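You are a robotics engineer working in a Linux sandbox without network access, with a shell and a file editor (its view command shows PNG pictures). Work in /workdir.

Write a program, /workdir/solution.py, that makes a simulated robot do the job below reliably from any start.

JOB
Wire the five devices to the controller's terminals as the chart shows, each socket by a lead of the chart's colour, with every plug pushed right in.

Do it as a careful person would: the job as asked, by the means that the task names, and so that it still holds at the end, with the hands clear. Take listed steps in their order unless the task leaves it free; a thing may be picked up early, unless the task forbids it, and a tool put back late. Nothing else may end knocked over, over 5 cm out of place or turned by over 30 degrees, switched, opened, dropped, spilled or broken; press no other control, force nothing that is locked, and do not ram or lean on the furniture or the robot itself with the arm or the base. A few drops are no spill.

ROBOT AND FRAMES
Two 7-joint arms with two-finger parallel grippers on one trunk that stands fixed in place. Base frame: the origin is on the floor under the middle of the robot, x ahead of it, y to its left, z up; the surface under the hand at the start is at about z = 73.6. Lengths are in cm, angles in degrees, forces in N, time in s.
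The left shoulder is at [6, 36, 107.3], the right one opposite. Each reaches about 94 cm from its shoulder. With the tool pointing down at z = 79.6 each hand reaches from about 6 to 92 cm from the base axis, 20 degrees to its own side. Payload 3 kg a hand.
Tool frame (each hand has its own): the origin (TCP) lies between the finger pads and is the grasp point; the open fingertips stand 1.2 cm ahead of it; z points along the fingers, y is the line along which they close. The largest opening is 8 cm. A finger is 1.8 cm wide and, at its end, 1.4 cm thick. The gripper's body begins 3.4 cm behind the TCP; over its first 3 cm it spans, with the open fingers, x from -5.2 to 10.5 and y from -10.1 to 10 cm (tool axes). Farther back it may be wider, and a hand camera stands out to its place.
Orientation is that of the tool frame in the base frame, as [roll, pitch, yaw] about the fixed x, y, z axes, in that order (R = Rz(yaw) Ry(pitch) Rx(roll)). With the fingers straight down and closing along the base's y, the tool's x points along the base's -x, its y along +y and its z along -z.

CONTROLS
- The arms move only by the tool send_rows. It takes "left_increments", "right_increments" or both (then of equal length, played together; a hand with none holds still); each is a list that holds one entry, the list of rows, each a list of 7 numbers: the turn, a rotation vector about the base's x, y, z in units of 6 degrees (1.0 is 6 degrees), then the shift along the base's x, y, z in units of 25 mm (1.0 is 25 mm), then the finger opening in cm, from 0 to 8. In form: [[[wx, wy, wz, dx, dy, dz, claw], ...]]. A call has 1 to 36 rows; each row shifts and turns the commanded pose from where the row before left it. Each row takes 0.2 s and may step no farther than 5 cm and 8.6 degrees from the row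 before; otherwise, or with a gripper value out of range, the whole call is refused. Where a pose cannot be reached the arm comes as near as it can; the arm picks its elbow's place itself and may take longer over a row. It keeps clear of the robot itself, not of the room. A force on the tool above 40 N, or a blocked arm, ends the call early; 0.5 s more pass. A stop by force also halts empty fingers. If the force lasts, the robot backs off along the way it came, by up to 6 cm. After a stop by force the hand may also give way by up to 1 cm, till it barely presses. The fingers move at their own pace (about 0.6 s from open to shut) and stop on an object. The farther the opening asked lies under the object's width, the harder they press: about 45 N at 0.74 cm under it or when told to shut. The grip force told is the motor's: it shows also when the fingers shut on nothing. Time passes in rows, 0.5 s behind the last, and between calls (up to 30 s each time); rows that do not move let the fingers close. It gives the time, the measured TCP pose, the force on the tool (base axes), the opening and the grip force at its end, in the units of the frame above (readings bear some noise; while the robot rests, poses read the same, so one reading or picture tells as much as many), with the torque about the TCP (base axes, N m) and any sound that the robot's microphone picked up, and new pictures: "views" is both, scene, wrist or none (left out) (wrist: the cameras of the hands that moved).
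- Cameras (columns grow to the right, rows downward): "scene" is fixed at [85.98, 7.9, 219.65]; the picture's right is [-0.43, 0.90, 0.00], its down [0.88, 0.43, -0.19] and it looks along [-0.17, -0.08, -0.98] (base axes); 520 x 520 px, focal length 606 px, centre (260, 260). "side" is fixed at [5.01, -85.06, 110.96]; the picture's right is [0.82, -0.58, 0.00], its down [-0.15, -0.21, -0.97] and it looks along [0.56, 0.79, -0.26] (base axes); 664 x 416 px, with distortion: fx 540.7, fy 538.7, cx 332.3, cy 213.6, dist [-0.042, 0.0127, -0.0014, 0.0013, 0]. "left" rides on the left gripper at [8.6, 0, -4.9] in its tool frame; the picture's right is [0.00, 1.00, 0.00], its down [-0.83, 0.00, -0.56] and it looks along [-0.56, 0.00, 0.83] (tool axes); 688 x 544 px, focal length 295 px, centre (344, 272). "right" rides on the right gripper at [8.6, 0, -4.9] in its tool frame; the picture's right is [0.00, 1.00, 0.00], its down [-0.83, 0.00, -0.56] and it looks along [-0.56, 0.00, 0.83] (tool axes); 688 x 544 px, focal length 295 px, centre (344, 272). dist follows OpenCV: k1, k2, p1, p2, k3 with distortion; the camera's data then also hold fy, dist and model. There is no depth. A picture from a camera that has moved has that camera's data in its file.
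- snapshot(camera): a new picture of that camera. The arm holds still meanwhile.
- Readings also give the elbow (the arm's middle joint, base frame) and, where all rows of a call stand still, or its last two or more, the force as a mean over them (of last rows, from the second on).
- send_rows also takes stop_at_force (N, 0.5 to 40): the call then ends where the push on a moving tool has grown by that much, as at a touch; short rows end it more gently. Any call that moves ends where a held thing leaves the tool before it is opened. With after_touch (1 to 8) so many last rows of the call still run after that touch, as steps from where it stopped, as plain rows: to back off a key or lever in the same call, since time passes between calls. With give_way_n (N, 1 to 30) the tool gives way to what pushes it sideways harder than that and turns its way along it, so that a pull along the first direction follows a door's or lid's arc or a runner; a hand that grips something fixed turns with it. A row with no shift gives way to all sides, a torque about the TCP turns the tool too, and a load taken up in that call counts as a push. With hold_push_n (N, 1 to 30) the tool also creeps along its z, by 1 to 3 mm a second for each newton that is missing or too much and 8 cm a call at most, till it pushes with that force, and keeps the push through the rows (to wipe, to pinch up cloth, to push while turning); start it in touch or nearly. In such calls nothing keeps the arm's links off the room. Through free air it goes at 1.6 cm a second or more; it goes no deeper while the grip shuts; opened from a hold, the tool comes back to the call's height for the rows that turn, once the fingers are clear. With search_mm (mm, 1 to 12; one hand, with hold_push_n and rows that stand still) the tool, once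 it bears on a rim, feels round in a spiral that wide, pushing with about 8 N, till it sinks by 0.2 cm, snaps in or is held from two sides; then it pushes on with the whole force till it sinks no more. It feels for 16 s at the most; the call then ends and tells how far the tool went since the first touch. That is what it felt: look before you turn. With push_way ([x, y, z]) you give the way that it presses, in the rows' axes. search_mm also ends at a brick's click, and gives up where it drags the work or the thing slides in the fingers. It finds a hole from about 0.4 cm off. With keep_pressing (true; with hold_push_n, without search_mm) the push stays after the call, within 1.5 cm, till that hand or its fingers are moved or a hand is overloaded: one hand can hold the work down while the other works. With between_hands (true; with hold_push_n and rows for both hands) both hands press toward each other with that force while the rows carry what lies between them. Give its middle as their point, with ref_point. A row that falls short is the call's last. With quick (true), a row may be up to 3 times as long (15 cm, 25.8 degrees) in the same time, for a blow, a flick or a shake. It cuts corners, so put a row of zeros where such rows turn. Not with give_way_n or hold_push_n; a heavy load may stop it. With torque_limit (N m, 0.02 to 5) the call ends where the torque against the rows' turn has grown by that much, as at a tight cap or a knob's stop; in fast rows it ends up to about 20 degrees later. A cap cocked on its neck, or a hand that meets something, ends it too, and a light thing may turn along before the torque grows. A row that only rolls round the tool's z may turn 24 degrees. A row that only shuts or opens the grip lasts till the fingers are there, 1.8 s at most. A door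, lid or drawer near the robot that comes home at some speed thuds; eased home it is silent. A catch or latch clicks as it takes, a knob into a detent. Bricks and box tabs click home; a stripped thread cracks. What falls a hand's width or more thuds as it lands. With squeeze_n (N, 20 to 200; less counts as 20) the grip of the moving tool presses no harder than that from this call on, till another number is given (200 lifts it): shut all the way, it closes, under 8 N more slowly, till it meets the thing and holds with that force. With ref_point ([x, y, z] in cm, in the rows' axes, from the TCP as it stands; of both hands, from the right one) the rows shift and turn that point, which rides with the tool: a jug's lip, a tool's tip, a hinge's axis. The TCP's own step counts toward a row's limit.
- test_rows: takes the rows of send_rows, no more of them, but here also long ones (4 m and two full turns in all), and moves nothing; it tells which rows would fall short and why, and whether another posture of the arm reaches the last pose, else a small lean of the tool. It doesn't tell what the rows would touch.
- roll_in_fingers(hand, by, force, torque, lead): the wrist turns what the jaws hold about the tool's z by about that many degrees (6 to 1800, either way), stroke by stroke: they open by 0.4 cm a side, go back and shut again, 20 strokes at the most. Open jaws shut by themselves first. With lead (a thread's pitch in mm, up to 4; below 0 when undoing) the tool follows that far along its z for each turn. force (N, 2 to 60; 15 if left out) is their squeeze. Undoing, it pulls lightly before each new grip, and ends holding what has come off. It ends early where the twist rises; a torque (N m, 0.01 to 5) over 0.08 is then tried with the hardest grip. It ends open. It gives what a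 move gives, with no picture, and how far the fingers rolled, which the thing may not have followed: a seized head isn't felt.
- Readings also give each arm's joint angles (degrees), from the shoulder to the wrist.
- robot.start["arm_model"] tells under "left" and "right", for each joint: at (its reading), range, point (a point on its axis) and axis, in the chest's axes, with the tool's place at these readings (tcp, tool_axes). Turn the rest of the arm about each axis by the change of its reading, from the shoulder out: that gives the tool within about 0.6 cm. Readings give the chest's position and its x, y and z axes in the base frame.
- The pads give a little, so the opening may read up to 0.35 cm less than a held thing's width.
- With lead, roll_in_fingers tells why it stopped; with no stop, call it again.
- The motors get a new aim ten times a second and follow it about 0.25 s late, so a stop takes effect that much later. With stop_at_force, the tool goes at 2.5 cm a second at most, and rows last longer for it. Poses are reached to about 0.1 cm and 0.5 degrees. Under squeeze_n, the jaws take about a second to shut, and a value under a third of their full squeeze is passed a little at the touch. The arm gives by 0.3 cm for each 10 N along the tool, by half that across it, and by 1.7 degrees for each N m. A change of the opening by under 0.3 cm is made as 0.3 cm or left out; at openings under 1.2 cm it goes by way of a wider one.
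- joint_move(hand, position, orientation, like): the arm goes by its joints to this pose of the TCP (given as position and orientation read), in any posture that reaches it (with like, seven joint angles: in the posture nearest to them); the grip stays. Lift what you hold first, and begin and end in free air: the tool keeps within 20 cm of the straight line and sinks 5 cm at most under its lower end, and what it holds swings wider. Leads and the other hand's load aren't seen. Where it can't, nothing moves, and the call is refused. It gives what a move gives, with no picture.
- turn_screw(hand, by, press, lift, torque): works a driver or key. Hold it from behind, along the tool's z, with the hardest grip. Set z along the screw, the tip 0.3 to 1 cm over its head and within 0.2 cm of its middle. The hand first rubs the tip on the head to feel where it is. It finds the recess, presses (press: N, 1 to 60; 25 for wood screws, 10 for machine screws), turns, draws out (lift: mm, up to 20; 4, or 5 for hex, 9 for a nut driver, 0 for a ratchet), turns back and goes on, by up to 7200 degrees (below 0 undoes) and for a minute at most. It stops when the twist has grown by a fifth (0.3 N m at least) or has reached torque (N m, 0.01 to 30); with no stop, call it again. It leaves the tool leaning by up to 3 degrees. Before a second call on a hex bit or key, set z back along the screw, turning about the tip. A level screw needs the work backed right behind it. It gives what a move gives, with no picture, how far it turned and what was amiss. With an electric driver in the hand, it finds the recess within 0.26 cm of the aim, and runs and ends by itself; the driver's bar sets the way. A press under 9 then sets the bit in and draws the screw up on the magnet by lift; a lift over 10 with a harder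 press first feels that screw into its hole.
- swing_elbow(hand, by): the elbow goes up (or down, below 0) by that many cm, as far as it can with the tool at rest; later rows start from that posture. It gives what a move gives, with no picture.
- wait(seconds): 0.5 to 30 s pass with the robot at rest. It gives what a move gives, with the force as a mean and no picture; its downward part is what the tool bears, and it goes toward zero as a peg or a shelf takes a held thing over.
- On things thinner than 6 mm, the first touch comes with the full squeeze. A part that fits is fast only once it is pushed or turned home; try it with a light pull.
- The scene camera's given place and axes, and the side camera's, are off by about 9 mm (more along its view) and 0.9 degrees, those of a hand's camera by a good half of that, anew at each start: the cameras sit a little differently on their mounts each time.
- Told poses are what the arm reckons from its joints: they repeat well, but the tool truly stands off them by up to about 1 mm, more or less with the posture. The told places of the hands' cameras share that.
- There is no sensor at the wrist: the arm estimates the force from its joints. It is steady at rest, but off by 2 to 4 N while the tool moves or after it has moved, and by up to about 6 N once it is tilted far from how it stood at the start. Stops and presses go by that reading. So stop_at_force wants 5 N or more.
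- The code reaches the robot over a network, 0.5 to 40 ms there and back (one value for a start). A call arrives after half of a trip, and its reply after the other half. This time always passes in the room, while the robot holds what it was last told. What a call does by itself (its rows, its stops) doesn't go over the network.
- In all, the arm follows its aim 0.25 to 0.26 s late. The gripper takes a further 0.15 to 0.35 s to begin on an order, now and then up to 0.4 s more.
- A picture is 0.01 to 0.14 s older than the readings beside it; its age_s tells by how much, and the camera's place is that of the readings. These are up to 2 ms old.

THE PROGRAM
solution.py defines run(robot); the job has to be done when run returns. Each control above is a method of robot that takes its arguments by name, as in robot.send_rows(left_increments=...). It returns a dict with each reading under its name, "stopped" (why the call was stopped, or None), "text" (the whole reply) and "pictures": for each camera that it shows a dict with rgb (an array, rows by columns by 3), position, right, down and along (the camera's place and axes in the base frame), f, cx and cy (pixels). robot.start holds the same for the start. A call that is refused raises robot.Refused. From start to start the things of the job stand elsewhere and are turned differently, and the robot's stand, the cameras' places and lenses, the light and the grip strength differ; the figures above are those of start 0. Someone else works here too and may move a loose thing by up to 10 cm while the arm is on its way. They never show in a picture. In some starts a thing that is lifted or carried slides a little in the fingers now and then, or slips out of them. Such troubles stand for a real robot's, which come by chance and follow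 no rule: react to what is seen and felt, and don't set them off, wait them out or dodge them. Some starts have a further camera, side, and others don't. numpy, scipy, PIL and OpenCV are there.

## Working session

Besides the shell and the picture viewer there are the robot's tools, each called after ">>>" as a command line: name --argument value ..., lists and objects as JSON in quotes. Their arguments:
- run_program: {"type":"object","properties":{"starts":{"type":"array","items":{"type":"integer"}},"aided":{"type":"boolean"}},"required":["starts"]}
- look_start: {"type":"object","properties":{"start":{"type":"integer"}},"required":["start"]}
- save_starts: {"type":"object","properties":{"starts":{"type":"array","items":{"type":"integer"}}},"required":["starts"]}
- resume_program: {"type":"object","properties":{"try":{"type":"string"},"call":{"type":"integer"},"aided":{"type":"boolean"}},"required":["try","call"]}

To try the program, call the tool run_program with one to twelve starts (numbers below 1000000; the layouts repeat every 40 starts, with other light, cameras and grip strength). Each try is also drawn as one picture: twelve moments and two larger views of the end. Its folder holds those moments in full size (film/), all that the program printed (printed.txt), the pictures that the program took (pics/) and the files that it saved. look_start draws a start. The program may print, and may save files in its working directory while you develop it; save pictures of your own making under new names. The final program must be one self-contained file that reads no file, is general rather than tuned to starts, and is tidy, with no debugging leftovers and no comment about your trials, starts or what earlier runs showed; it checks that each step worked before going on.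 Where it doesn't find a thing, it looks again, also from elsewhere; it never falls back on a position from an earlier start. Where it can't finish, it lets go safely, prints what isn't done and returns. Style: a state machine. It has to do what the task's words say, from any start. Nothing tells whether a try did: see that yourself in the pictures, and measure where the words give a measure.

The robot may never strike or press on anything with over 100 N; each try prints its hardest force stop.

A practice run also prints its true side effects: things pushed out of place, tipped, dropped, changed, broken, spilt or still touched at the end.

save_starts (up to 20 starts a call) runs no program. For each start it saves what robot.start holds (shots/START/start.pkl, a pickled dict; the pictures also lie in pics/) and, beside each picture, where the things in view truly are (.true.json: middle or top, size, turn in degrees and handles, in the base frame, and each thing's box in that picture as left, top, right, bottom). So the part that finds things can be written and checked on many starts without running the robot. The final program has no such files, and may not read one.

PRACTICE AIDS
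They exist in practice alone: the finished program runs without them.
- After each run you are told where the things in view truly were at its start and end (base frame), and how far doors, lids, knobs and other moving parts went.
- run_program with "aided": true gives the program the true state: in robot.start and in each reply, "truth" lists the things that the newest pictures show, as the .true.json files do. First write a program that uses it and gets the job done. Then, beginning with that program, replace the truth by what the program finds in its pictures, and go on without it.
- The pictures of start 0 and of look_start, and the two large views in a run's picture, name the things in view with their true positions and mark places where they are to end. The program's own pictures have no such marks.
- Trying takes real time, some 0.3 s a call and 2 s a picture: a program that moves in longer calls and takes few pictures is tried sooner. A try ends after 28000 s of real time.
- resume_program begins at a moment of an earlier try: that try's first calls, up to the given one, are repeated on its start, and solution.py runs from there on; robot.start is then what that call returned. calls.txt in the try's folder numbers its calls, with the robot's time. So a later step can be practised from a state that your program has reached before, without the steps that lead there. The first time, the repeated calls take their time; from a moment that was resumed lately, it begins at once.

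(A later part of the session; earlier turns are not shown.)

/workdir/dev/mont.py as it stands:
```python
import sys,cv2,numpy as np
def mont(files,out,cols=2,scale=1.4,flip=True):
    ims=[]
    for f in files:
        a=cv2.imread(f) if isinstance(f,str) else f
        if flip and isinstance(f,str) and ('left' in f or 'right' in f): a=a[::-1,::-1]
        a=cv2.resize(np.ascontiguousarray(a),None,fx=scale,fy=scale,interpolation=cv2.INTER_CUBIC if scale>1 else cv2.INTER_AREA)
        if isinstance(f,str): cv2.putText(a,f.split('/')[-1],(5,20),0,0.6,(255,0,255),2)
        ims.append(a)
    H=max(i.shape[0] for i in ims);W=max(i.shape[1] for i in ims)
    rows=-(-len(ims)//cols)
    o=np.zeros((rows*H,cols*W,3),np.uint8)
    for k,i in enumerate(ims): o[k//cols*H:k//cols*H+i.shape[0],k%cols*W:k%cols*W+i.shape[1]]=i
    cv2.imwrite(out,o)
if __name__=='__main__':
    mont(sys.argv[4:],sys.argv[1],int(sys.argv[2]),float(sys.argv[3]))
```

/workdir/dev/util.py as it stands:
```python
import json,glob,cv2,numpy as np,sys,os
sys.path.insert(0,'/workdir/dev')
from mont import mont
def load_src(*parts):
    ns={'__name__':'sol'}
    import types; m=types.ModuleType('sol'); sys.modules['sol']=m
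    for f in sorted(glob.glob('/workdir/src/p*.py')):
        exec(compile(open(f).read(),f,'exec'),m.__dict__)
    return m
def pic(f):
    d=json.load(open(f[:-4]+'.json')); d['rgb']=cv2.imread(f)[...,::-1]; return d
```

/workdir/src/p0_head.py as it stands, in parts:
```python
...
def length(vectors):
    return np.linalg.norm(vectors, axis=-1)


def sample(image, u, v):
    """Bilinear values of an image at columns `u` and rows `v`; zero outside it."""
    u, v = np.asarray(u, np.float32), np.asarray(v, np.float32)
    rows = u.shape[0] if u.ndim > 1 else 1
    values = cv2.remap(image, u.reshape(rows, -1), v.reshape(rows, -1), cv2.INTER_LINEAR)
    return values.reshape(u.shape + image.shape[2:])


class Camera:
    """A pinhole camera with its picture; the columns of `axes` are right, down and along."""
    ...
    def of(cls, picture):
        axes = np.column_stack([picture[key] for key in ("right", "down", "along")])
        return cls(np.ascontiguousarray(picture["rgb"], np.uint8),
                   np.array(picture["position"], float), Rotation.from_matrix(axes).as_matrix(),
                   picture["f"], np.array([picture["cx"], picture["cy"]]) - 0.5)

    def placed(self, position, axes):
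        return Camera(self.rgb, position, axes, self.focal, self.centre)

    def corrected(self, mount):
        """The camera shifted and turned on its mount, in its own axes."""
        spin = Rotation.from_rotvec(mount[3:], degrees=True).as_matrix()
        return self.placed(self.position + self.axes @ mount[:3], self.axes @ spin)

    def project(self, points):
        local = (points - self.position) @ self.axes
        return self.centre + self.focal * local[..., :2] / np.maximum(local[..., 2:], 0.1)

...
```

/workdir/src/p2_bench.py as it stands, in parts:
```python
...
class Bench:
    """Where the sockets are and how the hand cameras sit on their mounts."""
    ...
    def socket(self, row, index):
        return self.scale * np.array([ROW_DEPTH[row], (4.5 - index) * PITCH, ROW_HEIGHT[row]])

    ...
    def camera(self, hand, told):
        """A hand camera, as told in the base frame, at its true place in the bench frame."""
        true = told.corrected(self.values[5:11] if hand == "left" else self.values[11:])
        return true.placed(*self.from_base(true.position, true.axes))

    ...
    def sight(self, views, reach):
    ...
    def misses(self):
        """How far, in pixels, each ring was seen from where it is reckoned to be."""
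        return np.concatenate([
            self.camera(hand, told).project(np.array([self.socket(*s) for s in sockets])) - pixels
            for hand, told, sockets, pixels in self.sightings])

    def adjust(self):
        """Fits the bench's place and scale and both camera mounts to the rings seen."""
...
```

>>> run_program --starts '[40,3,6,8,10,20,17,23]'

```text
start 40: the program ran to its end; ended at 27 s after 72 calls; force stops 0; side effects: none; picture: runs/008_start40/film.png
truly, at the start (base frame, cm): red patch lead middle [48.2, 14.8, 73.9]; red plug middle [48.6, 4.9, 74.3], turned 120.0 degrees; red plug middle [51.9, 5.6, 74.3], turned 153.0 degrees; red patch lead middle [82.3, 28.0, 73.9]; red plug middle [80.7, 18.8, 74.3], turned -173.0 degrees; red plug middle [84.3, 17.7, 74.3], turned 157.0 degrees; yellow patch lead middle [53.1, 27.3, 73.9]; yellow plug middle [52.4, 18.3, 74.3], turned -165.0 degrees; yellow plug middle [54.3, 16.8, 74.3], turned 162.0 degrees; yellow patch lead middle [42.3, -31.0, 73.9]; yellow plug middle [42.7, -19.9, 74.3], turned 153.0 degrees; yellow plug middle [43.1, -23.8, 74.8], turned 112.0 degrees; green patch lead middle [61.5, 35.8, 73.9]; green plug middle [57.6, 26.8, 74.3], turned -8.0 degrees; green plug middle [61.9, 25.5, 74.3], turned 165.0 degrees; green patch lead middle [54.9, -36.4, 73.9]
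truly, at the end (base frame, cm): red patch lead middle [48.2, 14.8, 73.9]; red plug middle [48.6, 4.9, 74.3], turned 120.0 degrees; red plug middle [51.9, 5.6, 74.3], turned 153.0 degrees; red patch lead middle [82.3, 28.0, 73.9]; yellow patch lead middle [53.1, 27.3, 73.9]; yellow plug middle [52.4, 18.3, 74.3], turned -165.0 degrees; yellow plug middle [54.3, 16.8, 74.3], turned 162.0 degrees; yellow patch lead middle [42.3, -31.0, 73.9]; yellow plug middle [42.7, -19.9, 74.3], turned 153.0 degrees; yellow plug middle [43.1, -23.8, 74.8], turned 112.0 degrees; green patch lead middle [61.5, 35.8, 73.9]; green plug middle [57.6, 26.8, 74.3], turned -8.0 degrees; green plug middle [61.9, 25.5, 74.3], turned 165.0 degrees; green patch lead middle [54.9, -36.4, 73.9]; green plug middle [52.8, -27.0, 74.3], turned 145.0 degrees; green plug middle [56.2, -26.4, 74.3], turned 42.0 degrees

start 3: the program ran to its end; ended at 28 s after 72 calls; force stops 0; side effects: none; picture: runs/008_start3/film.png
truly, at the start (base frame, cm): red patch lead middle [45.6, 23.8, 74.4]; red plug middle [46.5, 14.7, 74.5], turned 8.0 degrees; red plug middle [51.5, 14.9, 74.5], turned 36.0 degrees; red patch lead middle [76.4, 42.5, 74.2]; red plug middle [72.0, 33.1, 74.5], turned -6.0 degrees; red plug middle [79.7, 32.4, 74.5], turned 175.0 degrees; yellow patch lead middle [51.1, 32.2, 74.2]; yellow plug middle [54.1, 21.9, 74.5], turned 44.0 degrees; yellow plug middle [57.3, 25.2, 74.5], turned 18.0 degrees; yellow patch lead middle [48.4, -28.0, 74.2]; yellow plug middle [43.1, -20.6, 74.5], turned 3.0 degrees; yellow plug middle [45.6, -18.0, 74.5], turned 40.0 degrees; green patch lead middle [44.0, 37.4, 74.2]; green plug middle [39.6, 28.8, 74.5],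 turned -172.0 degrees; green plug middle [47.5, 26.8, 74.5], turned -178.0 degrees; green patch lead middle [52.4, -20.7, 74.2]
truly, at the end (base frame, cm): red patch lead middle [45.6, 23.8, 74.4]; red plug middle [46.5, 14.7, 74.5], turned 8.0 degrees; red plug middle [51.5, 14.9, 74.5], turned 36.0 degrees; red patch lead middle [76.4, 42.5, 74.2]; red plug middle [72.0, 33.1, 74.5], turned -6.0 degrees; red plug middle [79.7, 32.4, 74.5], turned 175.0 degrees; yellow patch lead middle [51.1, 32.2, 74.2]; yellow plug middle [54.1, 21.9, 74.5], turned 44.0 degrees; yellow plug middle [57.3, 25.2, 74.5], turned 18.0 degrees; yellow patch lead middle [48.4, -28.0, 74.2]; yellow plug middle [43.1, -20.6, 74.5], turned 3.0 degrees; yellow plug middle [45.6, -18.0, 74.5], turned 40.0 degrees; green patch lead middle [44.0, 37.4, 74.2]; green plug middle [39.6, 28.8, 74.5], turned -172.0 degrees; green plug middle [47.5, 26.8, 74.5], turned -178.0 degrees; green patch lead middle [52.4, -20.7, 74.2]

start 6: the program ran to its end; ended at 30 s after 72 calls; force stops 0; side effects: none; picture: runs/008_start6/film.png
truly, at the start (base frame, cm): red patch lead middle [34.7, 7.2, 73.3]; red plug middle [35.1, -2.9, 73.6], turned 42.0 degrees; red plug middle [36.9, -1.6, 73.6], turned 172.0 degrees; red patch lead middle [60.9, 31.1, 73.3]; red plug middle [56.8, 22.2, 73.6], turned 139.0 degrees; red plug middle [60.1, 21.3, 73.6], turned 0.0 degrees; yellow patch lead middle [33.7, 5.7, 73.6]; yellow plug middle [41.4, -2.3, 73.7], turned -91.0 degrees; yellow plug middle [43.7, 7.5, 73.7], turned -74.0 degrees; yellow patch lead middle [38.3, -45.9, 73.3]; yellow plug middle [38.9, -36.1, 73.6], turned -1.0 degrees; yellow plug middle [42.2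, -36.9, 73.6], turned -10.0 degrees; green patch lead middle [45.2, 19.2, 73.3]; green plug middle [44.7, 10.0, 73.6], turned 16.0 degrees; green plug middle [47.8, 9.3, 73.6], turned 19.0 degrees; green patch lead middle [44.3, -34.7, 73.3]
truly, at the end (base frame, cm): red patch lead middle [34.7, 7.2, 73.3]; red plug middle [35.1, -2.9, 73.6], turned 42.0 degrees; red plug middle [36.9, -1.6, 73.6], turned 172.0 degrees; red patch lead middle [60.9, 31.1, 73.3]; red plug middle [56.8, 22.2, 73.6], turned 139.0 degrees; red plug middle [60.1, 21.3, 73.6], turned 0.0 degrees; yellow patch lead middle [33.7, 5.7, 73.6]; yellow plug middle [41.4, -2.3, 73.7], turned -91.0 degrees; yellow plug middle [43.7, 7.5, 73.7], turned -74.0 degrees; yellow patch lead middle [38.3, -45.9, 73.3]; yellow plug middle [38.9, -36.1, 73.6], turned -1.0 degrees; yellow plug middle [42.2, -36.9, 73.6], turned -10.0 degrees; green patch lead middle [45.2, 19.2, 73.3]; green plug middle [44.7, 10.0, 73.6], turned 16.0 degrees; green plug middle [47.8, 9.3, 73.6], turned 19.0 degrees; green patch lead middle [44.3, -34.7, 73.3]

start 8: the program ran to its end; ended at 31 s after 72 calls; force stops 0; side effects: none; picture: runs/008_start8/film.png
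truly, at the start (base frame, cm): red patch lead middle [47.9, 2.9, 73.6]; red plug middle [47.4, -6.4, 73.9], turned 168.0 degrees; red plug middle [49.4, -7.0, 73.9], turned 8.0 degrees; red patch lead middle [69.4, 14.1, 73.6]; red plug middle [62.4, 7.1, 73.9], turned 70.0 degrees; red plug middle [65.2, 5.2, 73.9], turned -17.0 degrees; yellow patch lead middle [38.6, 12.5, 73.6]; yellow plug middle [35.2, 2.9, 73.9], turned 161.0 degrees; yellow plug middle [40.3, 2.7, 73.9], turned 170.0 degrees; yellow patch lead middle [41.6, -36.5, 73.6]; yellow plug middle [44.2, -27.1, 73.9], turned 143.0 degrees; yellow plug middle [47.3, -28.5, 73.9], turned 139.0 degrees; green patch lead middle [61.7, 16.9, 73.6]; green plug middle [52.2, 17.1, 73.9], turned 103.0 degrees; green plug middle [52.1, 13.7, 73.9], turned -19.0 degrees; green patch lead middle [28.2, -38.5, 73.6]
truly, at the end (base frame, cm): red patch lead middle [47.9, 2.9, 73.6]; red plug middle [47.4, -6.4, 73.9], turned 168.0 degrees; red plug middle [49.4, -7.0, 73.9], turned 8.0 degrees; red patch lead middle [69.4, 14.1, 73.6]; red plug middle [62.4, 7.1, 73.9], turned 70.0 degrees; red plug middle [65.2, 5.2, 73.9], turned -17.0 degrees; yellow patch lead middle [38.6, 12.5, 73.6]; yellow plug middle [35.2, 2.9, 73.9], turned 161.0 degrees; yellow plug middle [40.3, 2.7, 73.9], turned 170.0 degrees; yellow patch lead middle [41.6, -36.5, 73.6]; yellow plug middle [44.2, -27.1, 73.9], turned 143.0 degrees; yellow plug middle [47.3, -28.5, 73.9], turned 139.0 degrees; green patch lead middle [61.7, 16.9, 73.6]; green plug middle [52.2, 17.1, 73.9], turned 103.0 degrees; green plug middle [52.1, 13.7, 73.9], turned -19.0 degrees; green patch lead middle [28.2, -38.5, 73.6]

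start 10: the program ran to its end; ended at 30 s after 72 calls; force stops 0; side effects: none; picture: runs/008_start10/film.png
truly, at the start (base frame, cm): red patch lead middle [57.7, 6.5, 75.2]; red plug middle [52.1, 0.1, 75.5], turned -33.0 degrees; red plug middle [51.8, -2.4, 75.5], turned -42.0 degrees; red patch lead middle [76.1, 15.7, 75.5]; red plug middle [77.8, 4.9, 75.5], turned 18.0 degrees; red plug middle [84.0, 9.6, 75.5], turned -137.0 degrees; yellow patch lead middle [46.3, 10.7, 75.2]; yellow plug middle [44.3, -0.1, 75.5], turned 88.0 degrees; yellow plug middle [50.6, 2.3, 75.5], turned -177.0 degrees; yellow patch lead middle [42.0, -29.2, 75.2]; yellow plug middle [46.9, -21.3, 75.5], turned -6.0 degrees; yellow plug middle [49.0, -25.8, 75.5], turned 173.0 degrees; green patch lead middle [63.5, 25.4, 75.2]; green plug middle [57.7, 15.9, 75.5], turned 12.0 degrees; green plug middle [66.1, 15.8, 75.5], turned -1.0 degrees; green patch lead middle [45.1, -49.1, 75.2]
truly, at the end (base frame, cm): red patch lead middle [57.7, 6.5, 75.2]; red plug middle [52.1, 0.1, 75.5], turned -33.0 degrees; red plug middle [51.8, -2.4, 75.5], turned -42.0 degrees; red patch lead middle [76.1, 15.7, 75.5]; yellow patch lead middle [46.3, 10.7, 75.2]; yellow plug middle [44.3, -0.1, 75.5], turned 88.0 degrees; yellow plug middle [50.6, 2.3, 75.5], turned -177.0 degrees; yellow patch lead middle [42.0, -29.2, 75.2]; yellow plug middle [46.9, -21.3, 75.5], turned -6.0 degrees; yellow plug middle [49.0, -25.8, 75.5], turned 173.0 degrees; green patch lead middle [63.5, 25.4, 75.2]; green plug middle [57.7, 15.9, 75.5], turned 12.0 degrees; green plug middle [66.1, 15.8, 75.5], turned -1.0 degrees; green patch lead middle [45.1, -49.1, 75.2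]; green plug middle [39.5, -41.4, 75.5], turned 20.0 degrees; green plug middle [44.4, -38.5, 75.5], turned 36.0 degrees

start 20: the program ran to its end; ended at 29 s after 72 calls; force stops 0; side effects: none; picture: runs/008_start20/film.png
truly, at the start (base frame, cm): red patch lead middle [35.8, 50.3, 74.0]; red plug middle [34.6, 37.8, 74.2], turned -179.0 degrees; red plug middle [45.0, 46.8, 74.3], turned -2.0 degrees; red patch lead middle [61.8, 61.8, 73.9]; red plug middle [62.2, 52.3, 74.2], turned -160.0 degrees; red plug middle [67.3, 53.2, 74.2], turned -139.0 degrees; yellow patch lead middle [48.1, 41.0, 74.5]; yellow plug middle [50.2, 36.3, 74.2], turned 150.0 degrees; yellow plug middle [53.5, 35.4, 74.2], turned 163.0 degrees; yellow patch lead middle [58.3, 1.2, 73.9]; yellow plug middle [55.1, 8.5, 74.2], turned -141.0 degrees; yellow plug middle [57.6, 10.8, 74.2], turned 46.0 degrees; green patch lead middle [42.9, 53.1, 73.9]; green plug middle [49.1, 44.1, 74.2], turned 54.0 degrees; green plug middle [51.6, 49.9, 74.2], turned -121.0 degrees; green patch lead middle [44.6, -6.1, 73.9]
truly, at the end (base frame, cm): red patch lead middle [35.8, 50.3, 74.0]; red plug middle [34.6, 37.8, 74.2], turned -179.0 degrees; red plug middle [45.0, 46.8, 74.3], turned -2.0 degrees; red patch lead middle [61.8, 61.8, 73.9]; red plug middle [62.2, 52.3, 74.2], turned -160.0 degrees; red plug middle [67.3, 53.2, 74.2], turned -139.0 degrees; yellow patch lead middle [48.1, 41.0, 74.5]; yellow plug middle [50.2, 36.3, 74.2], turned 150.0 degrees; yellow plug middle [53.5, 35.4, 74.2], turned 163.0 degrees; yellow patch lead middle [58.3, 1.2, 73.9]; yellow plug middle [55.1, 8.5, 74.2], turned -141.0 degrees; yellow plug middle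 [57.6, 10.8, 74.2], turned 46.0 degrees; green patch lead middle [42.9, 53.1, 73.9]; green plug middle [49.1, 44.1, 74.2], turned 54.0 degrees; green plug middle [51.6, 49.9, 74.2], turned -121.0 degrees; green patch lead middle [44.6, -6.1, 73.9]

start 17: the program ran to its end; ended at 29 s after 72 calls; force stops 0; side effects: none; picture: runs/008_start17/film.png
truly, at the start (base frame, cm): red patch lead middle [42.7, 19.7, 74.1]; red plug middle [39.5, 10.5, 74.4], turned 77.0 degrees; red plug middle [42.9, 9.9, 74.4], turned 0.0 degrees; red patch lead middle [57.9, 40.3, 74.1]; red plug middle [57.2, 30.6, 74.4], turned 161.0 degrees; red plug middle [60.5, 30.9, 74.4], turned 20.0 degrees; yellow patch lead middle [39.5, 27.9, 74.1]; yellow plug middle [37.8, 18.2, 74.4], turned 10.0 degrees; yellow plug middle [43.0, 18.4, 74.4], turned -156.0 degrees; yellow patch lead middle [42.5, -23.7, 74.1]; yellow plug middle [40.6, -16.5, 74.4], turned -143.0 degrees; yellow plug middle [45.0, -14.3, 74.4], turned 27.0 degrees; green patch lead middle [38.6, 41.1, 74.1]; green plug middle [42.3, 30.7, 74.4], turned 25.0 degrees; green plug middle [44.8, 35.2, 74.4], turned -151.0 degrees; green patch lead middle [52.0, -36.0, 74.1]
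truly, at the end (base frame, cm): red patch lead middle [42.7, 19.7, 74.1]; red plug middle [39.5, 10.5, 74.4], turned 77.0 degrees; red plug middle [42.9, 9.9, 74.4], turned 0.0 degrees; red patch lead middle [57.9, 40.3, 74.1]; red plug middle [57.2, 30.6, 74.4], turned 161.0 degrees; red plug middle [60.5, 30.9, 74.4], turned 20.0 degrees; yellow patch lead middle [39.5, 27.9, 74.1]; yellow plug middle [37.8, 18.2, 74.4], turned 10.0 degrees; yellow plug middle [43.0, 18.4, 74.4], turned -156.0 degrees; yellow patch lead middle [42.5, -23.7, 74.1]; yellow plug middle [40.6, -16.5, 74.4], turned -143.0 degrees; yellow plug middle [45.0, -14.3, 74.4], turned 27.0 degrees; green patch lead middle [38.6, 41.1, 74.1]; green plug middle [42.3, 30.7, 74.4], turned 25.0 degrees; green plug middle [44.8, 35.2, 74.4], turned -151.0 degrees; green patch lead middle [52.0, -36.0, 74.1]

start 23: the program ran to its end; ended at 30 s after 72 calls; force stops 0; side effects: none; picture: runs/008_start23/film.png
truly, at the start (base frame, cm): red patch lead middle [60.8, 6.9, 73.7]; red plug middle [54.9, -0.8, 73.8], turned -29.0 degrees; red plug middle [57.9, -2.5, 73.8], turned -29.0 degrees; red patch lead middle [86.3, 18.1, 73.5]; red plug middle [82.1, 8.8, 73.8], turned -2.0 degrees; red plug middle [88.2, 8.0, 73.8], turned 168.0 degrees; yellow patch lead middle [52.7, 10.3, 73.5]; yellow plug middle [44.8, 4.0, 73.8], turned 143.0 degrees; yellow plug middle [51.5, -0.5, 73.8], turned 156.0 degrees; yellow patch lead middle [42.4, -45.9, 73.5]; yellow plug middle [37.3, -37.5, 73.8], turned -148.0 degrees; yellow plug middle [39.3, -36.6, 73.8], turned -168.0 degrees; green patch lead middle [64.0, 18.6, 73.5]; green plug middle [61.4, 8.5, 73.8], turned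 143.0 degrees; green plug middle [67.8, 9.3, 73.8], turned -173.0 degrees; green patch lead middle [49.1, -31.0, 73.5]
truly, at the end (base frame, cm): red patch lead middle [60.8, 6.9, 73.7]; red plug middle [54.9, -0.8, 73.8], turned -29.0 degrees; red plug middle [57.9, -2.5, 73.8], turned -29.0 degrees; red patch lead middle [86.3, 18.1, 73.5]; red plug middle [82.1, 8.8, 73.8], turned -2.0 degrees; red plug middle [88.2, 8.0, 73.8], turned 168.0 degrees; yellow patch lead middle [52.7, 10.3, 73.5]; yellow plug middle [44.8, 4.0, 73.8], turned 143.0 degrees; yellow plug middle [51.5, -0.5, 73.8], turned 156.0 degrees; yellow patch lead middle [42.4, -45.9, 73.5]; yellow plug middle [37.3, -37.5, 73.8], turned -148.0 degrees; yellow plug middle [39.3, -36.6, 73.8], turned -168.0 degrees; green patch lead middle [64.0, 18.6, 73.5]; green plug middle [61.4, 8.5, 73.8], turned 143.0 degrees; green plug middle [67.8, 9.3, 73.8], turned -173.0 degrees; green patch lead middle [49.1, -31.0, 73.5]
```

```bash
cd /workdir; grep -v '^ *$' runs/008_start20/printed.txt | cut -c1-420; for d in runs/008*; do echo $d; grep -E 'False|^-?[0-9]+ -?[0-9]+ \[' $d/printed.txt | cut -c1-200; done; ls -l --time-style=full-iso runs/008*/printed.txt | cut -c40-; python3 dev/mont.py tmp/a.png 4 .7 $(ls runs/008_start40/pics/*left.png | tail -9) $(ls runs/008_start40/pics/*scene.png | tail -1) $(ls runs/008_start20/pics/*scene.png | tail -1) $(ls runs/008_start8/pics/*scene.png | tail -1)
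```

```text
(40, 17, 32, 0, 10) True 1.8 None [[-6.1, 34.19, 137.61], [-2.71, -40.41, 138.5]]
(40, 17, 20, -15, 15) True 3.3 None [[1.82, 33.39, 139.61], [4.01, -36.91, 139.91]]
(-12, 24, 14, -40, 15) True 7.6 None [[9.1, 39.79, 139.6], [21.4, -26.1, 134.39]]
(-7, 14.5, 13, 10, 20) True 10.4 None [[16.29, 36.7, 138.31], [18.21, -14.82, 129.0]]
(-6, 14, 22, 0, 10) True 11.9 None [[8.2, 38.1, 139.79], [19.0, -18.89, 131.89]]
(4, 14, 24, 0, -5) True 13.6 None [[18.6, 35.09, 137.41], [29.9, -16.21, 117.49]]
True [ 5.974e+01  2.330e+01  7.371e+01  1.377e+01  9.900e-01 -5.800e-01
 -3.900e-01  5.000e-01  9.000e-02 -6.000e-02  2.000e-02 -3.600e-01
  1.600e-01  1.900e-01  1.000e-02 -1.000e-01  2.300e-01]
(6, 14, 40, 0, 20) True 16.0 None [[9.01, 37.9, 139.78], [23.21, -18.12, 128.51]]
(np.float64(20.272788715103964), np.float64(32.0), np.float64(32.343491544074126), 0, -21) False 18.2 None [[16.89, 35.42, 138.1], [32.5, -18.91, 115.61]]
(np.float64(-2.727211284896036), np.float64(22.0), np.float64(22.343491544074126), 0, -21) True 20.5 None [[18.0, 34.41, 137.62], [28.71, -20.18, 124.61]]
(-8, 22, 10, -90, 0) True 24.1 None [[18.21, 34.8, 137.59], [26.39, -23.51, 129.5]]
(-15, 18, 10, -60, 0) True 25.9 None [[13.71, 36.82, 139.0], [22.0, -21.99, 132.1]]
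(-10, 50, 30, 0, 0) True 28.4 None [[1.3, 43.1, 138.81], [16.91, -33.6, 138.01]]
-15 30 [-240, -220, 60, 80, 100, 120, 140]
-15 0 [-280, -260, -240, -220, 60, 80, 100, 120]
25 28 [-220, 60, 80, 100, 120, 140]
-15 -25 [-300, -280, -260, -240, -220, 60, 80, 100]
every row is in reach
runs/008_start10
(np.float64(20.272788715103964), np.float64(32.0), np.float64(32.343491544074126), 0, -21) False 17.8 None [[33.71, 22.5, 118.1], [19.59, -38.5, 136.93]]
-15 30 [-260, -240, -220, 60, 80, 100, 120, 140]
-15 0 [-280, -260, -240, -220, 60, 80, 100, 120]
25 28 []
-15 -25 []
runs/008_start17
(np.float64(20.272788715103964), np.float64(32.0), np.float64(32.343491544074126), 0, -21) False 17.2 None [[23.99, 41.82, 133.9], [36.59, -30.08, 117.21]]
-15 30 [60, 80, 100, 120]
-15 0 [-300, -280, -260, -240, -220, 60, 80, 100]
25 28 [-240, -220, 60, 80, 100, 120]
-15 -25 [-300, -280, -260, -240, -220, 60]
runs/008_start20
(np.float64(20.272788715103964), np.float64(32.0), np.float64(32.343491544074126), 0, -21) False 18.2 None [[16.89, 35.42, 138.1], [32.5, -18.91, 115.61]]
-15 30 [-240, -220, 60, 80, 100, 120, 140]
-15 0 [-280, -260, -240, -220, 60, 80, 100, 120]
25 28 [-220, 60, 80, 100, 120, 140]
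-15 -25 [-300, -280, -260, -240, -220, 60, 80, 100]
runs/008_start23
(np.float64(20.272788715103964), np.float64(32.0), np.float64(32.343491544074126), 0, -21) False 17.8 None [[33.79, 22.2, 117.6], [25.51, -27.69, 132.1]]
-15 30 [-260, -240, -220, 60, 80, 100, 120, 140]
-15 0 [-280, -260, -240, -220, 60, 80, 100]
25 28 []
-15 -25 []
runs/008_start3
(np.float64(20.272788715103964), np.float64(32.0), np.float64(32.343491544074126), 0, -21) False 17.5 None [[29.1, 28.29, 129.11], [35.59, -27.39, 118.1]]
-15 30 [-260, -240, -220, 60, 80, 100, 120, 140]
-15 0 [-300, -280, -260, -240, -220, 60, 80, 100, 120]
25 28 [-220, 60, 80, 100, 120]
-15 -25 [-280, -260, -240, -220, 60, 80]
runs/008_start40
(np.float64(20.272788715103964), np.float64(32.0), np.float64(32.343491544074126), 0, -21) False 16.4 None [[35.99, 27.81, 117.39], [33.4, -30.81, 124.3]]
-15 30 [-260, -240, -220, 60, 80, 100, 120, 140]
-15 0 [-280, -260, -240, -220, 60, 80, 100]
25 28 []
-15 -25 []
runs/008_start6
(np.float64(20.272788715103964), np.float64(32.0), np.float64(32.343491544074126), 0, -21) False 18.9 None [[29.01, 37.4, 130.41], [37.63, -35.4, 115.71]]
-15 30 [-280, -260, -240, -220, 60, 80, 100, 120]
-15 0 [-300, -280, -260, -240, -220, 60, 80]
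25 28 [-260, -240, -220, 60, 80, 100, 120]
-15 -25 []
runs/008_start8
(np.float64(20.272788715103964), np.float64(32.0), np.float64(32.343491544074126), 0, -21) False 20.7 None [[34.18, 23.73, 118.3], [21.89, -47.09, 133.61]]
-15 30 [-260, -240, -220, 60, 80, 100, 120, 140]
-15 0 [-280, -260, -240, -220, 60, 80, 100]
25 28 []
-15 -25 []
4 07:19:11.292077854 +0000 runs/008_start10/printed.txt
4 07:18:40.155296867 +0000 runs/008_start17/printed.txt
4 07:18:19.310373205 +0000 runs/008_start20/printed.txt
4 07:19:09.981006540 +0000 runs/008_start23/printed.txt
4 07:18:39.280245083 +0000 runs/008_start3/printed.txt
4 07:18:54.781469631 +0000 runs/008_start40/printed.txt
4 07:18:28.765430204 +0000 runs/008_start6/printed.txt
4 07:18:52.187174145 +0000 runs/008_start8/printed.txt
```

View /workdir/tmp/a.png

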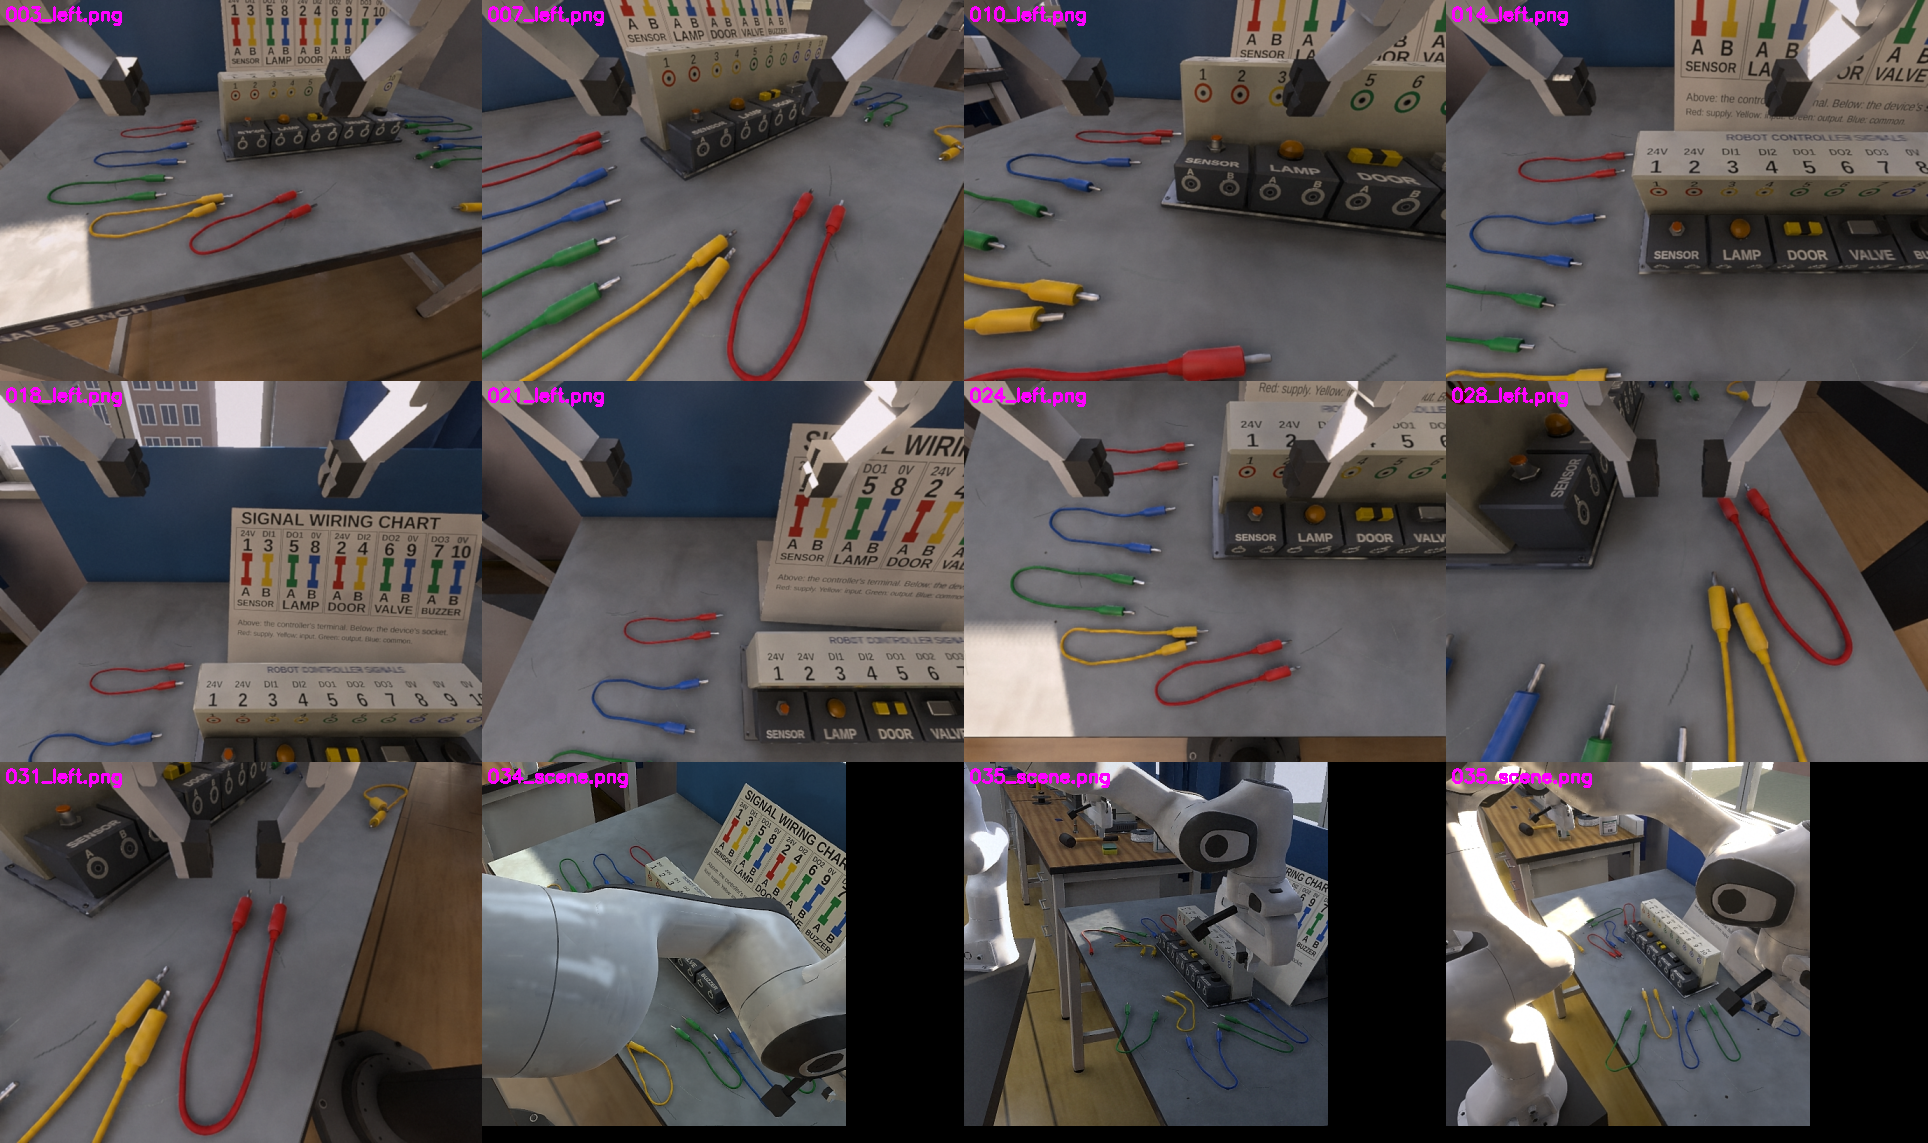

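```bash
cd /workdir && cat >> dev/util.py <<'E'
import pickle
def survey_data(S,pat='runs/008*'):
    for d in sorted(glob.glob('/workdir/'+pat)):
        b=S.Bench(); b.values=pickle.load(open(d+'/bench.pkl','rb'))
        yield int(d.split('start')[1]),b,{h:[S.Camera.of(pic(f)) for f in sorted(glob.glob(f'{d}/pics/*_{h}.png'))[1:]] for h in S.HANDS}
E
cat > dev/t_geo.py <<'E'
from util import *
from scipy.optimize import least_squares
np.set_printoptions(suppress=True,precision=2,linewidth=200)
S=load_src()
st=pickle.load(open('shots/0/start.pkl','rb')); am=st['arm_model']; print({k:v for k,v in am['left'].items()})
print({tuple(pickle.load(open(f'shots/{k}/start.pkl','rb'))['chest position']) for k in range(0,28,3)})
ims=[]
for n,b,V in survey_data(S):
    b.sight([(h,c) for h in S.HANDS for c in V[h][:4]],.5)
    v0=b.values.copy()
    def err(p):
        b.values=p[:17]; S.ROW_DEPTH=(0,p[17]); S.ROW_HEIGHT=(3.3,p[18])
        return np.concatenate([b.misses().ravel()/.4,p[5:17]/.5])
    p=least_squares(err,np.r_[v0,6.5,10.1],loss='soft_l1',x_scale='jac').x
    print(n,len(b.misses()),np.median(S.length(b.misses())).round(2),p[17:],p[:5]-v0[:5],p[5:17])
    S.ROW_DEPTH=(0,6.5); S.ROW_HEIGHT=(3.3,10.1); b.values=v0
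    for h in S.HANDS:
        c=V[h][8]; ax=np.array([[0,1,0],[-.829,0,-.559],[-.559,0,.829]]).T
        t=c.placed(S.CAMERA_ON_TOOL,ax).corrected(v0[5:11] if h=='left' else v0[11:])
        im=cv2.resize(c.rgb[310:430,260:430,::-1],None,fx=2.5,fy=2.5,interpolation=cv2.INTER_CUBIC)
        for y in (-2.43,-1,1,2.43):
            u,w=(t.project(np.array([.9,y,1.2]))-[260,310]+.5)*2.5; cv2.circle(im,(int(u),int(w)),3,(0,255,0),-1)
        ims.append(im)
mont(ims,'tmp/a.png',4,1)
E
python3 dev/t_geo.py
```

```text
{'at': [16.07, -1.48, 6.23, 118.06, 0.17, 63.43, 22.22], 'range': [[-164.0, 164.0], [-99.0, 99.0], [-164.0, 164.0], [6.0, 174.0], [-164.0, 164.0], [-33.0, 179.0], [-209.0, 119.0]], 'point': [[6.0, 36.0, 0.0], [6.0, 36.0, 0.0], [5.21, 36.23, 31.59], [12.84, 33.1, 31.8], [48.04, 18.7, 21.99], [48.04, 18.7, 21.99], [56.19, 15.37, 11.29]], 'axis': [[0.0, 0.0, -1.0], [0.2768, 0.9609, 0.0], [0.0249, -0.0072, -0.9997], [0.3793, 0.9253, 0.0028], [-0.8279, 0.3381, 0.4475], [0.3781, 0.9258, 0.0002], [0.0001, -0.0002, 1.0]], 'slides': [False, False, False, False, False, False, False], 'tcp': [56.19, 15.37, 1.29], 'tool_axes': [[-1.0, 0.0, 0.0001], [0.0, 1.0, 0.0002], [-0.0001, 0.0002, -1.0]]}
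{(-0.0, 0.0, 107.28), (-0.0, -0.0, 107.3), (-0.02, 0.02, 107.3), (-0.01, -0.01, 107.31), (0.01, -0.0, 107.3), (0.0, -0.01, 107.3), (-0.0, 0.01, 107.28), (0.02, -0.01, 107.3), (0.02, 0.01, 107.29)}
10 114 0.19 [ 6.42 10.11] [ 0.01 -0.   -0.07  0.01  0.  ] [ 0.13  0.31  0.7  -0.16 -0.36  0.13 -0.68 -0.07 -1.13  0.11  0.29  0.23]
17 112 0.14 [ 6.41 10.12] [ 0.    0.02 -0.1  -0.03  0.  ] [-0.07  0.1  -0.02  0.03 -0.16  0.03  0.25  0.18  1.13  0.41  0.01  0.24]
20 100 0.36 [ 6.44 10.1 ] [ 0.03 -0.   -0.1  -0.05  0.  ] [-0.57 -0.44  0.56  0.14 -0.09  0.05 -0.38  0.09  0.27 -0.   -0.09  0.22]
23 109 0.2 [ 6.43 10.12] [ 0.01  0.   -0.09  0.03  0.  ] [-0.19 -0.21  0.5  -0.04 -0.02  0.59  0.3  -0.21 -0.31  0.15  0.25 -0.4 ]
3 114 0.1 [ 6.43 10.11] [ 0.01  0.   -0.08  0.01  0.  ] [-0.14  0.05  0.02  0.43  0.52 -0.27 -0.22  0.35 -0.05 -0.19  0.32 -0.41]
40 101 0.2 [ 6.43 10.11] [ 0.03  0.   -0.12  0.01  0.  ] [-0.25  0.08  0.3   0.44 -0.35 -0.07  0.02 -0.57  0.29  0.12 -0.32  0.33]
6 104 0.12 [ 6.43 10.1 ] [ 0.    0.01 -0.12  0.    0.  ] [ 0.27 -0.06 -0.55 -0.27 -0.62 -0.12 -0.   -0.03  0.85 -0.25  0.19  0.37]
8 105 0.1 [ 6.42 10.1 ] [ 0.02 -0.   -0.13  0.02  0.  ] [-0.19  0.62 -0.1  -0.41  0.13  0.54 -0.15  0.25 -0.57  0.54  0.14  0.08]
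```

View /workdir/tmp/a.png

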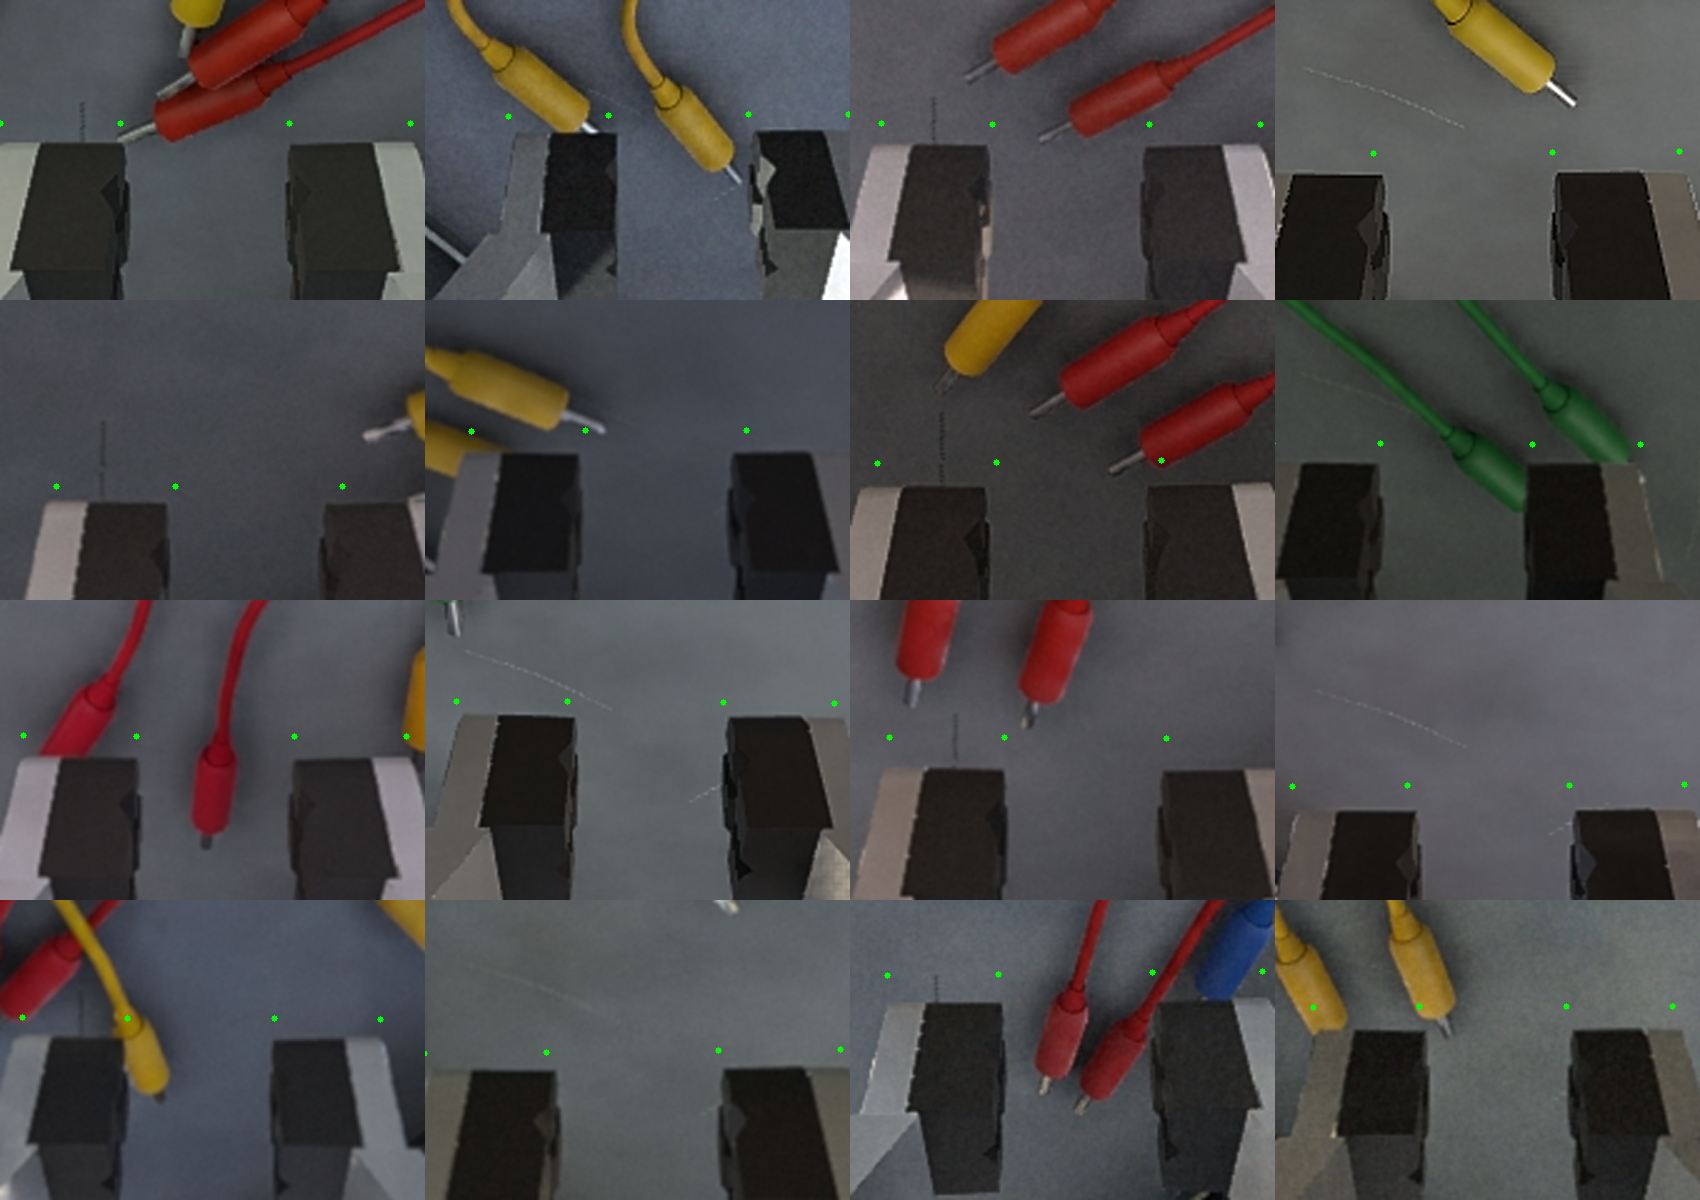

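```bash
cd /workdir && cat > dev/t_geo.py <<'E'
from util import *
from scipy.optimize import least_squares
np.set_printoptions(suppress=True,precision=2,linewidth=200)
S=load_src()
S.ROW_DEPTH=(0,6.43); S.ROW_HEIGHT=(3.3,10.11)
ax=np.array([[0,1,0],[-.829,0,-.559],[-.559,0,.829]]).T
R={}
for n,b,V in survey_data(S):
    st=pickle.load(open(f'shots/{n%40}/start.pkl','rb')); c0=S.Camera.of(st['pictures']['left']); T=S.Rotation.from_euler('xyz',st['left_orientation'],degrees=True).as_matrix()
    cp=(c0.position-st['left_position'])@T; ax=T.T@c0.axes
    tr=json.load(open(f'shots/{n%40}/pics/000_scene.true.json'))['things']
    v0=b.values.copy()
    for name,ks in (('4',[0,1,2,3]),('5',[0,1,2,3,6]),('all',[0,1,2,3,6,7,8])):
        b.values=v0.copy(); b.sight([(h,V[h][k]) for h in S.HANDS for k in ks],.5); b.adjust(); v=b.values
        out=[]
        for h in S.HANDS:
            c=V[h][8]; t=c.placed(cp,ax).corrected(v[5:11] if h=='left' else v[11:])
            g=np.log((V[h][8].rgb.astype('f')+V[h][7].rgb).mean(-1)+20); g=cv2.GaussianBlur(g,(0,0),.8)
            gx=np.gradient(g,axis=1); gy=np.gradient(g,axis=0); e=[]
            for y in (-1,1):
                u,w=t.project(np.array([.88,y,.9])); o=np.arange(-9,9,.1)
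                du=o[(-y*S.sample(gx,*np.meshgrid(u+o,w+np.arange(4,12.))).mean(0)).argmax()]
                dw=o[(-S.sample(gy,*np.meshgrid(u+y*np.arange(6,24.),w+o)).mean(1)).argmax()]
                e.append((du,dw))
            out+=list(np.mean(e,0)/31)
        R.setdefault(name,[]).append(out+[v[2]-min(t['foot_top_z'][0] for t in tr if 'plug' in t['name']),np.median(S.length(b.misses())),len(b.misses())])
    print(n,cp,c0.focal,V['left'][0].focal,V['right'][0].focal,[(len(s[2]),float(np.median(S.length(b.camera(s[0],s[1]).project(np.array([b.socket(*k) for k in s[2]]))-s[3])).round(1))) for s in b.sightings])
for k,v in R.items(): print(k); print(np.array(v))
E
python3 dev/t_geo.py
```

```text
10 [ 8.66 -0.01 -4.91] 294.7 294.7 294.7 [(16, 0.3), (17, 0.2), (10, 0.5), (12, 0.2), (11, 0.4), (5, 0.1), (7, 0.0), (17, 0.1), (15, 0.2), (11, 0.3), (16, 0.3), (12, 0.3), (3, 0.4), (6, 0.0)]
17 [ 8.68  0.03 -4.88] 294.7 294.7 294.7 [(16, 0.2), (16, 0.3), (10, 0.1), (13, 0.1), (12, 0.2), (3, 0.6), (8, 0.3), (17, 0.1), (17, 0.1), (10, 0.2), (13, 0.3), (11, 0.2), (5, 0.3), (6, 0.5)]
20 [ 8.67 -0.02 -4.89] 294.7 294.7 294.7 [(19, 0.5), (14, 1.1), (10, 1.1), (8, 0.5), (11, 0.3), (3, 1.0), (6, 0.2), (13, 0.2), (17, 0.1), (11, 0.2), (8, 0.4), (10, 0.2), (3, 0.5), (7, 0.1)]
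23 [ 8.66 -0.01 -4.86] 294.7 294.7 294.7 [(17, 0.1), (16, 0.3), (11, 0.2), (13, 0.1), (12, 0.2), (4, 0.4), (7, 0.3), (18, 0.4), (16, 0.3), (10, 0.4), (8, 0.2), (12, 0.5), (4, 0.4), (7, 0.1)]
3 [ 8.67 -0.02 -4.87] 294.7 294.7 294.7 [(18, 0.1), (16, 0.1), (10, 0.2), (11, 0.2), (10, 0.1), (3, 0.3), (7, 0.2), (16, 0.1), (17, 0.1), (11, 0.3), (15, 0.2), (11, 0.2), (4, 0.4), (7, 0.1)]
40 [ 8.65 -0.02 -4.91] 294.7 294.7 294.7 [(16, 0.2), (15, 0.1), (10, 0.3), (8, 0.2), (9, 0.5), (6, 0.3), (17, 0.2), (16, 0.2), (11, 0.3), (8, 0.4), (10, 0.2), (3, 0.6), (7, 0.4)]
6 [ 8.68 -0.   -4.89] 294.7 294.7 294.7 [(15, 0.2), (16, 0.1), (10, 0.2), (8, 0.1), (6, 0.2), (3, 0.2), (7, 0.1), (20, 0.1), (17, 0.1), (10, 0.2), (8, 0.4), (8, 0.4), (7, 0.2)]
8 [ 8.66 -0.04 -4.87] 294.7 294.7 294.7 [(17, 0.1), (16, 0.1), (10, 0.2), (8, 0.3), (11, 0.2), (5, 0.2), (6, 0.2), (20, 0.2), (16, 0.2), (10, 0.1), (8, 0.1), (11, 0.3), (4, 0.3), (7, 0.1)]
4
[[  0.01  -0.09   0.11  -0.06   0.05   0.2  114.  ]
 [ -0.    -0.08   0.1   -0.18   0.01   0.13 112.  ]
 [ -0.16  -0.2   -0.21  -0.11   0.09   0.38 100.  ]
 [ -0.18  -0.11  -0.04  -0.12   0.08   0.2  109.  ]
 [  0.    -0.08   0.03  -0.18  -0.01   0.09 114.  ]
 [ -0.07   0.03   0.    -0.07   0.13   0.2  101.  ]
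 [  0.01  -0.11   0.07  -0.22   0.14   0.12 104.  ]
 [  0.03   0.     0.01  -0.04   0.1    0.11 105.  ]]
5
[[  0.02  -0.02   0.09  -0.02   0.1    0.22 137.  ]
 [ -0.03  -0.1    0.08  -0.2   -0.01   0.14 135.  ]
 [ -0.2   -0.16  -0.19  -0.08   0.11   0.36 121.  ]
 [ -0.2   -0.15   0.04  -0.13   0.07   0.25 133.  ]
 [  0.01  -0.05   0.02  -0.14   0.02   0.13 135.  ]
 [ -0.1   -0.01   0.04  -0.1    0.1    0.21 120.  ]
 [  0.03  -0.05   0.02  -0.14   0.19   0.15 118.  ]
 [  0.03  -0.02   0.06  -0.07   0.08   0.15 127.  ]]
all
[[ -0.01  -0.03   0.05  -0.03   0.09   0.24 158.  ]
 [  0.04  -0.08   0.1   -0.17  -0.     0.19 157.  ]
 [ -0.04  -0.09  -0.07  -0.07   0.12   0.36 140.  ]
 [ -0.1   -0.11   0.08  -0.14   0.06   0.28 155.  ]
 [ -0.    -0.05   0.01  -0.12   0.02   0.14 156.  ]
 [ -0.11   0.01  -0.02  -0.07   0.1    0.25 136.  ]
 [ -0.    -0.04   0.01  -0.12   0.21   0.16 135.  ]
 [  0.03  -0.     0.02  -0.04   0.08   0.18 149.  ]]
```

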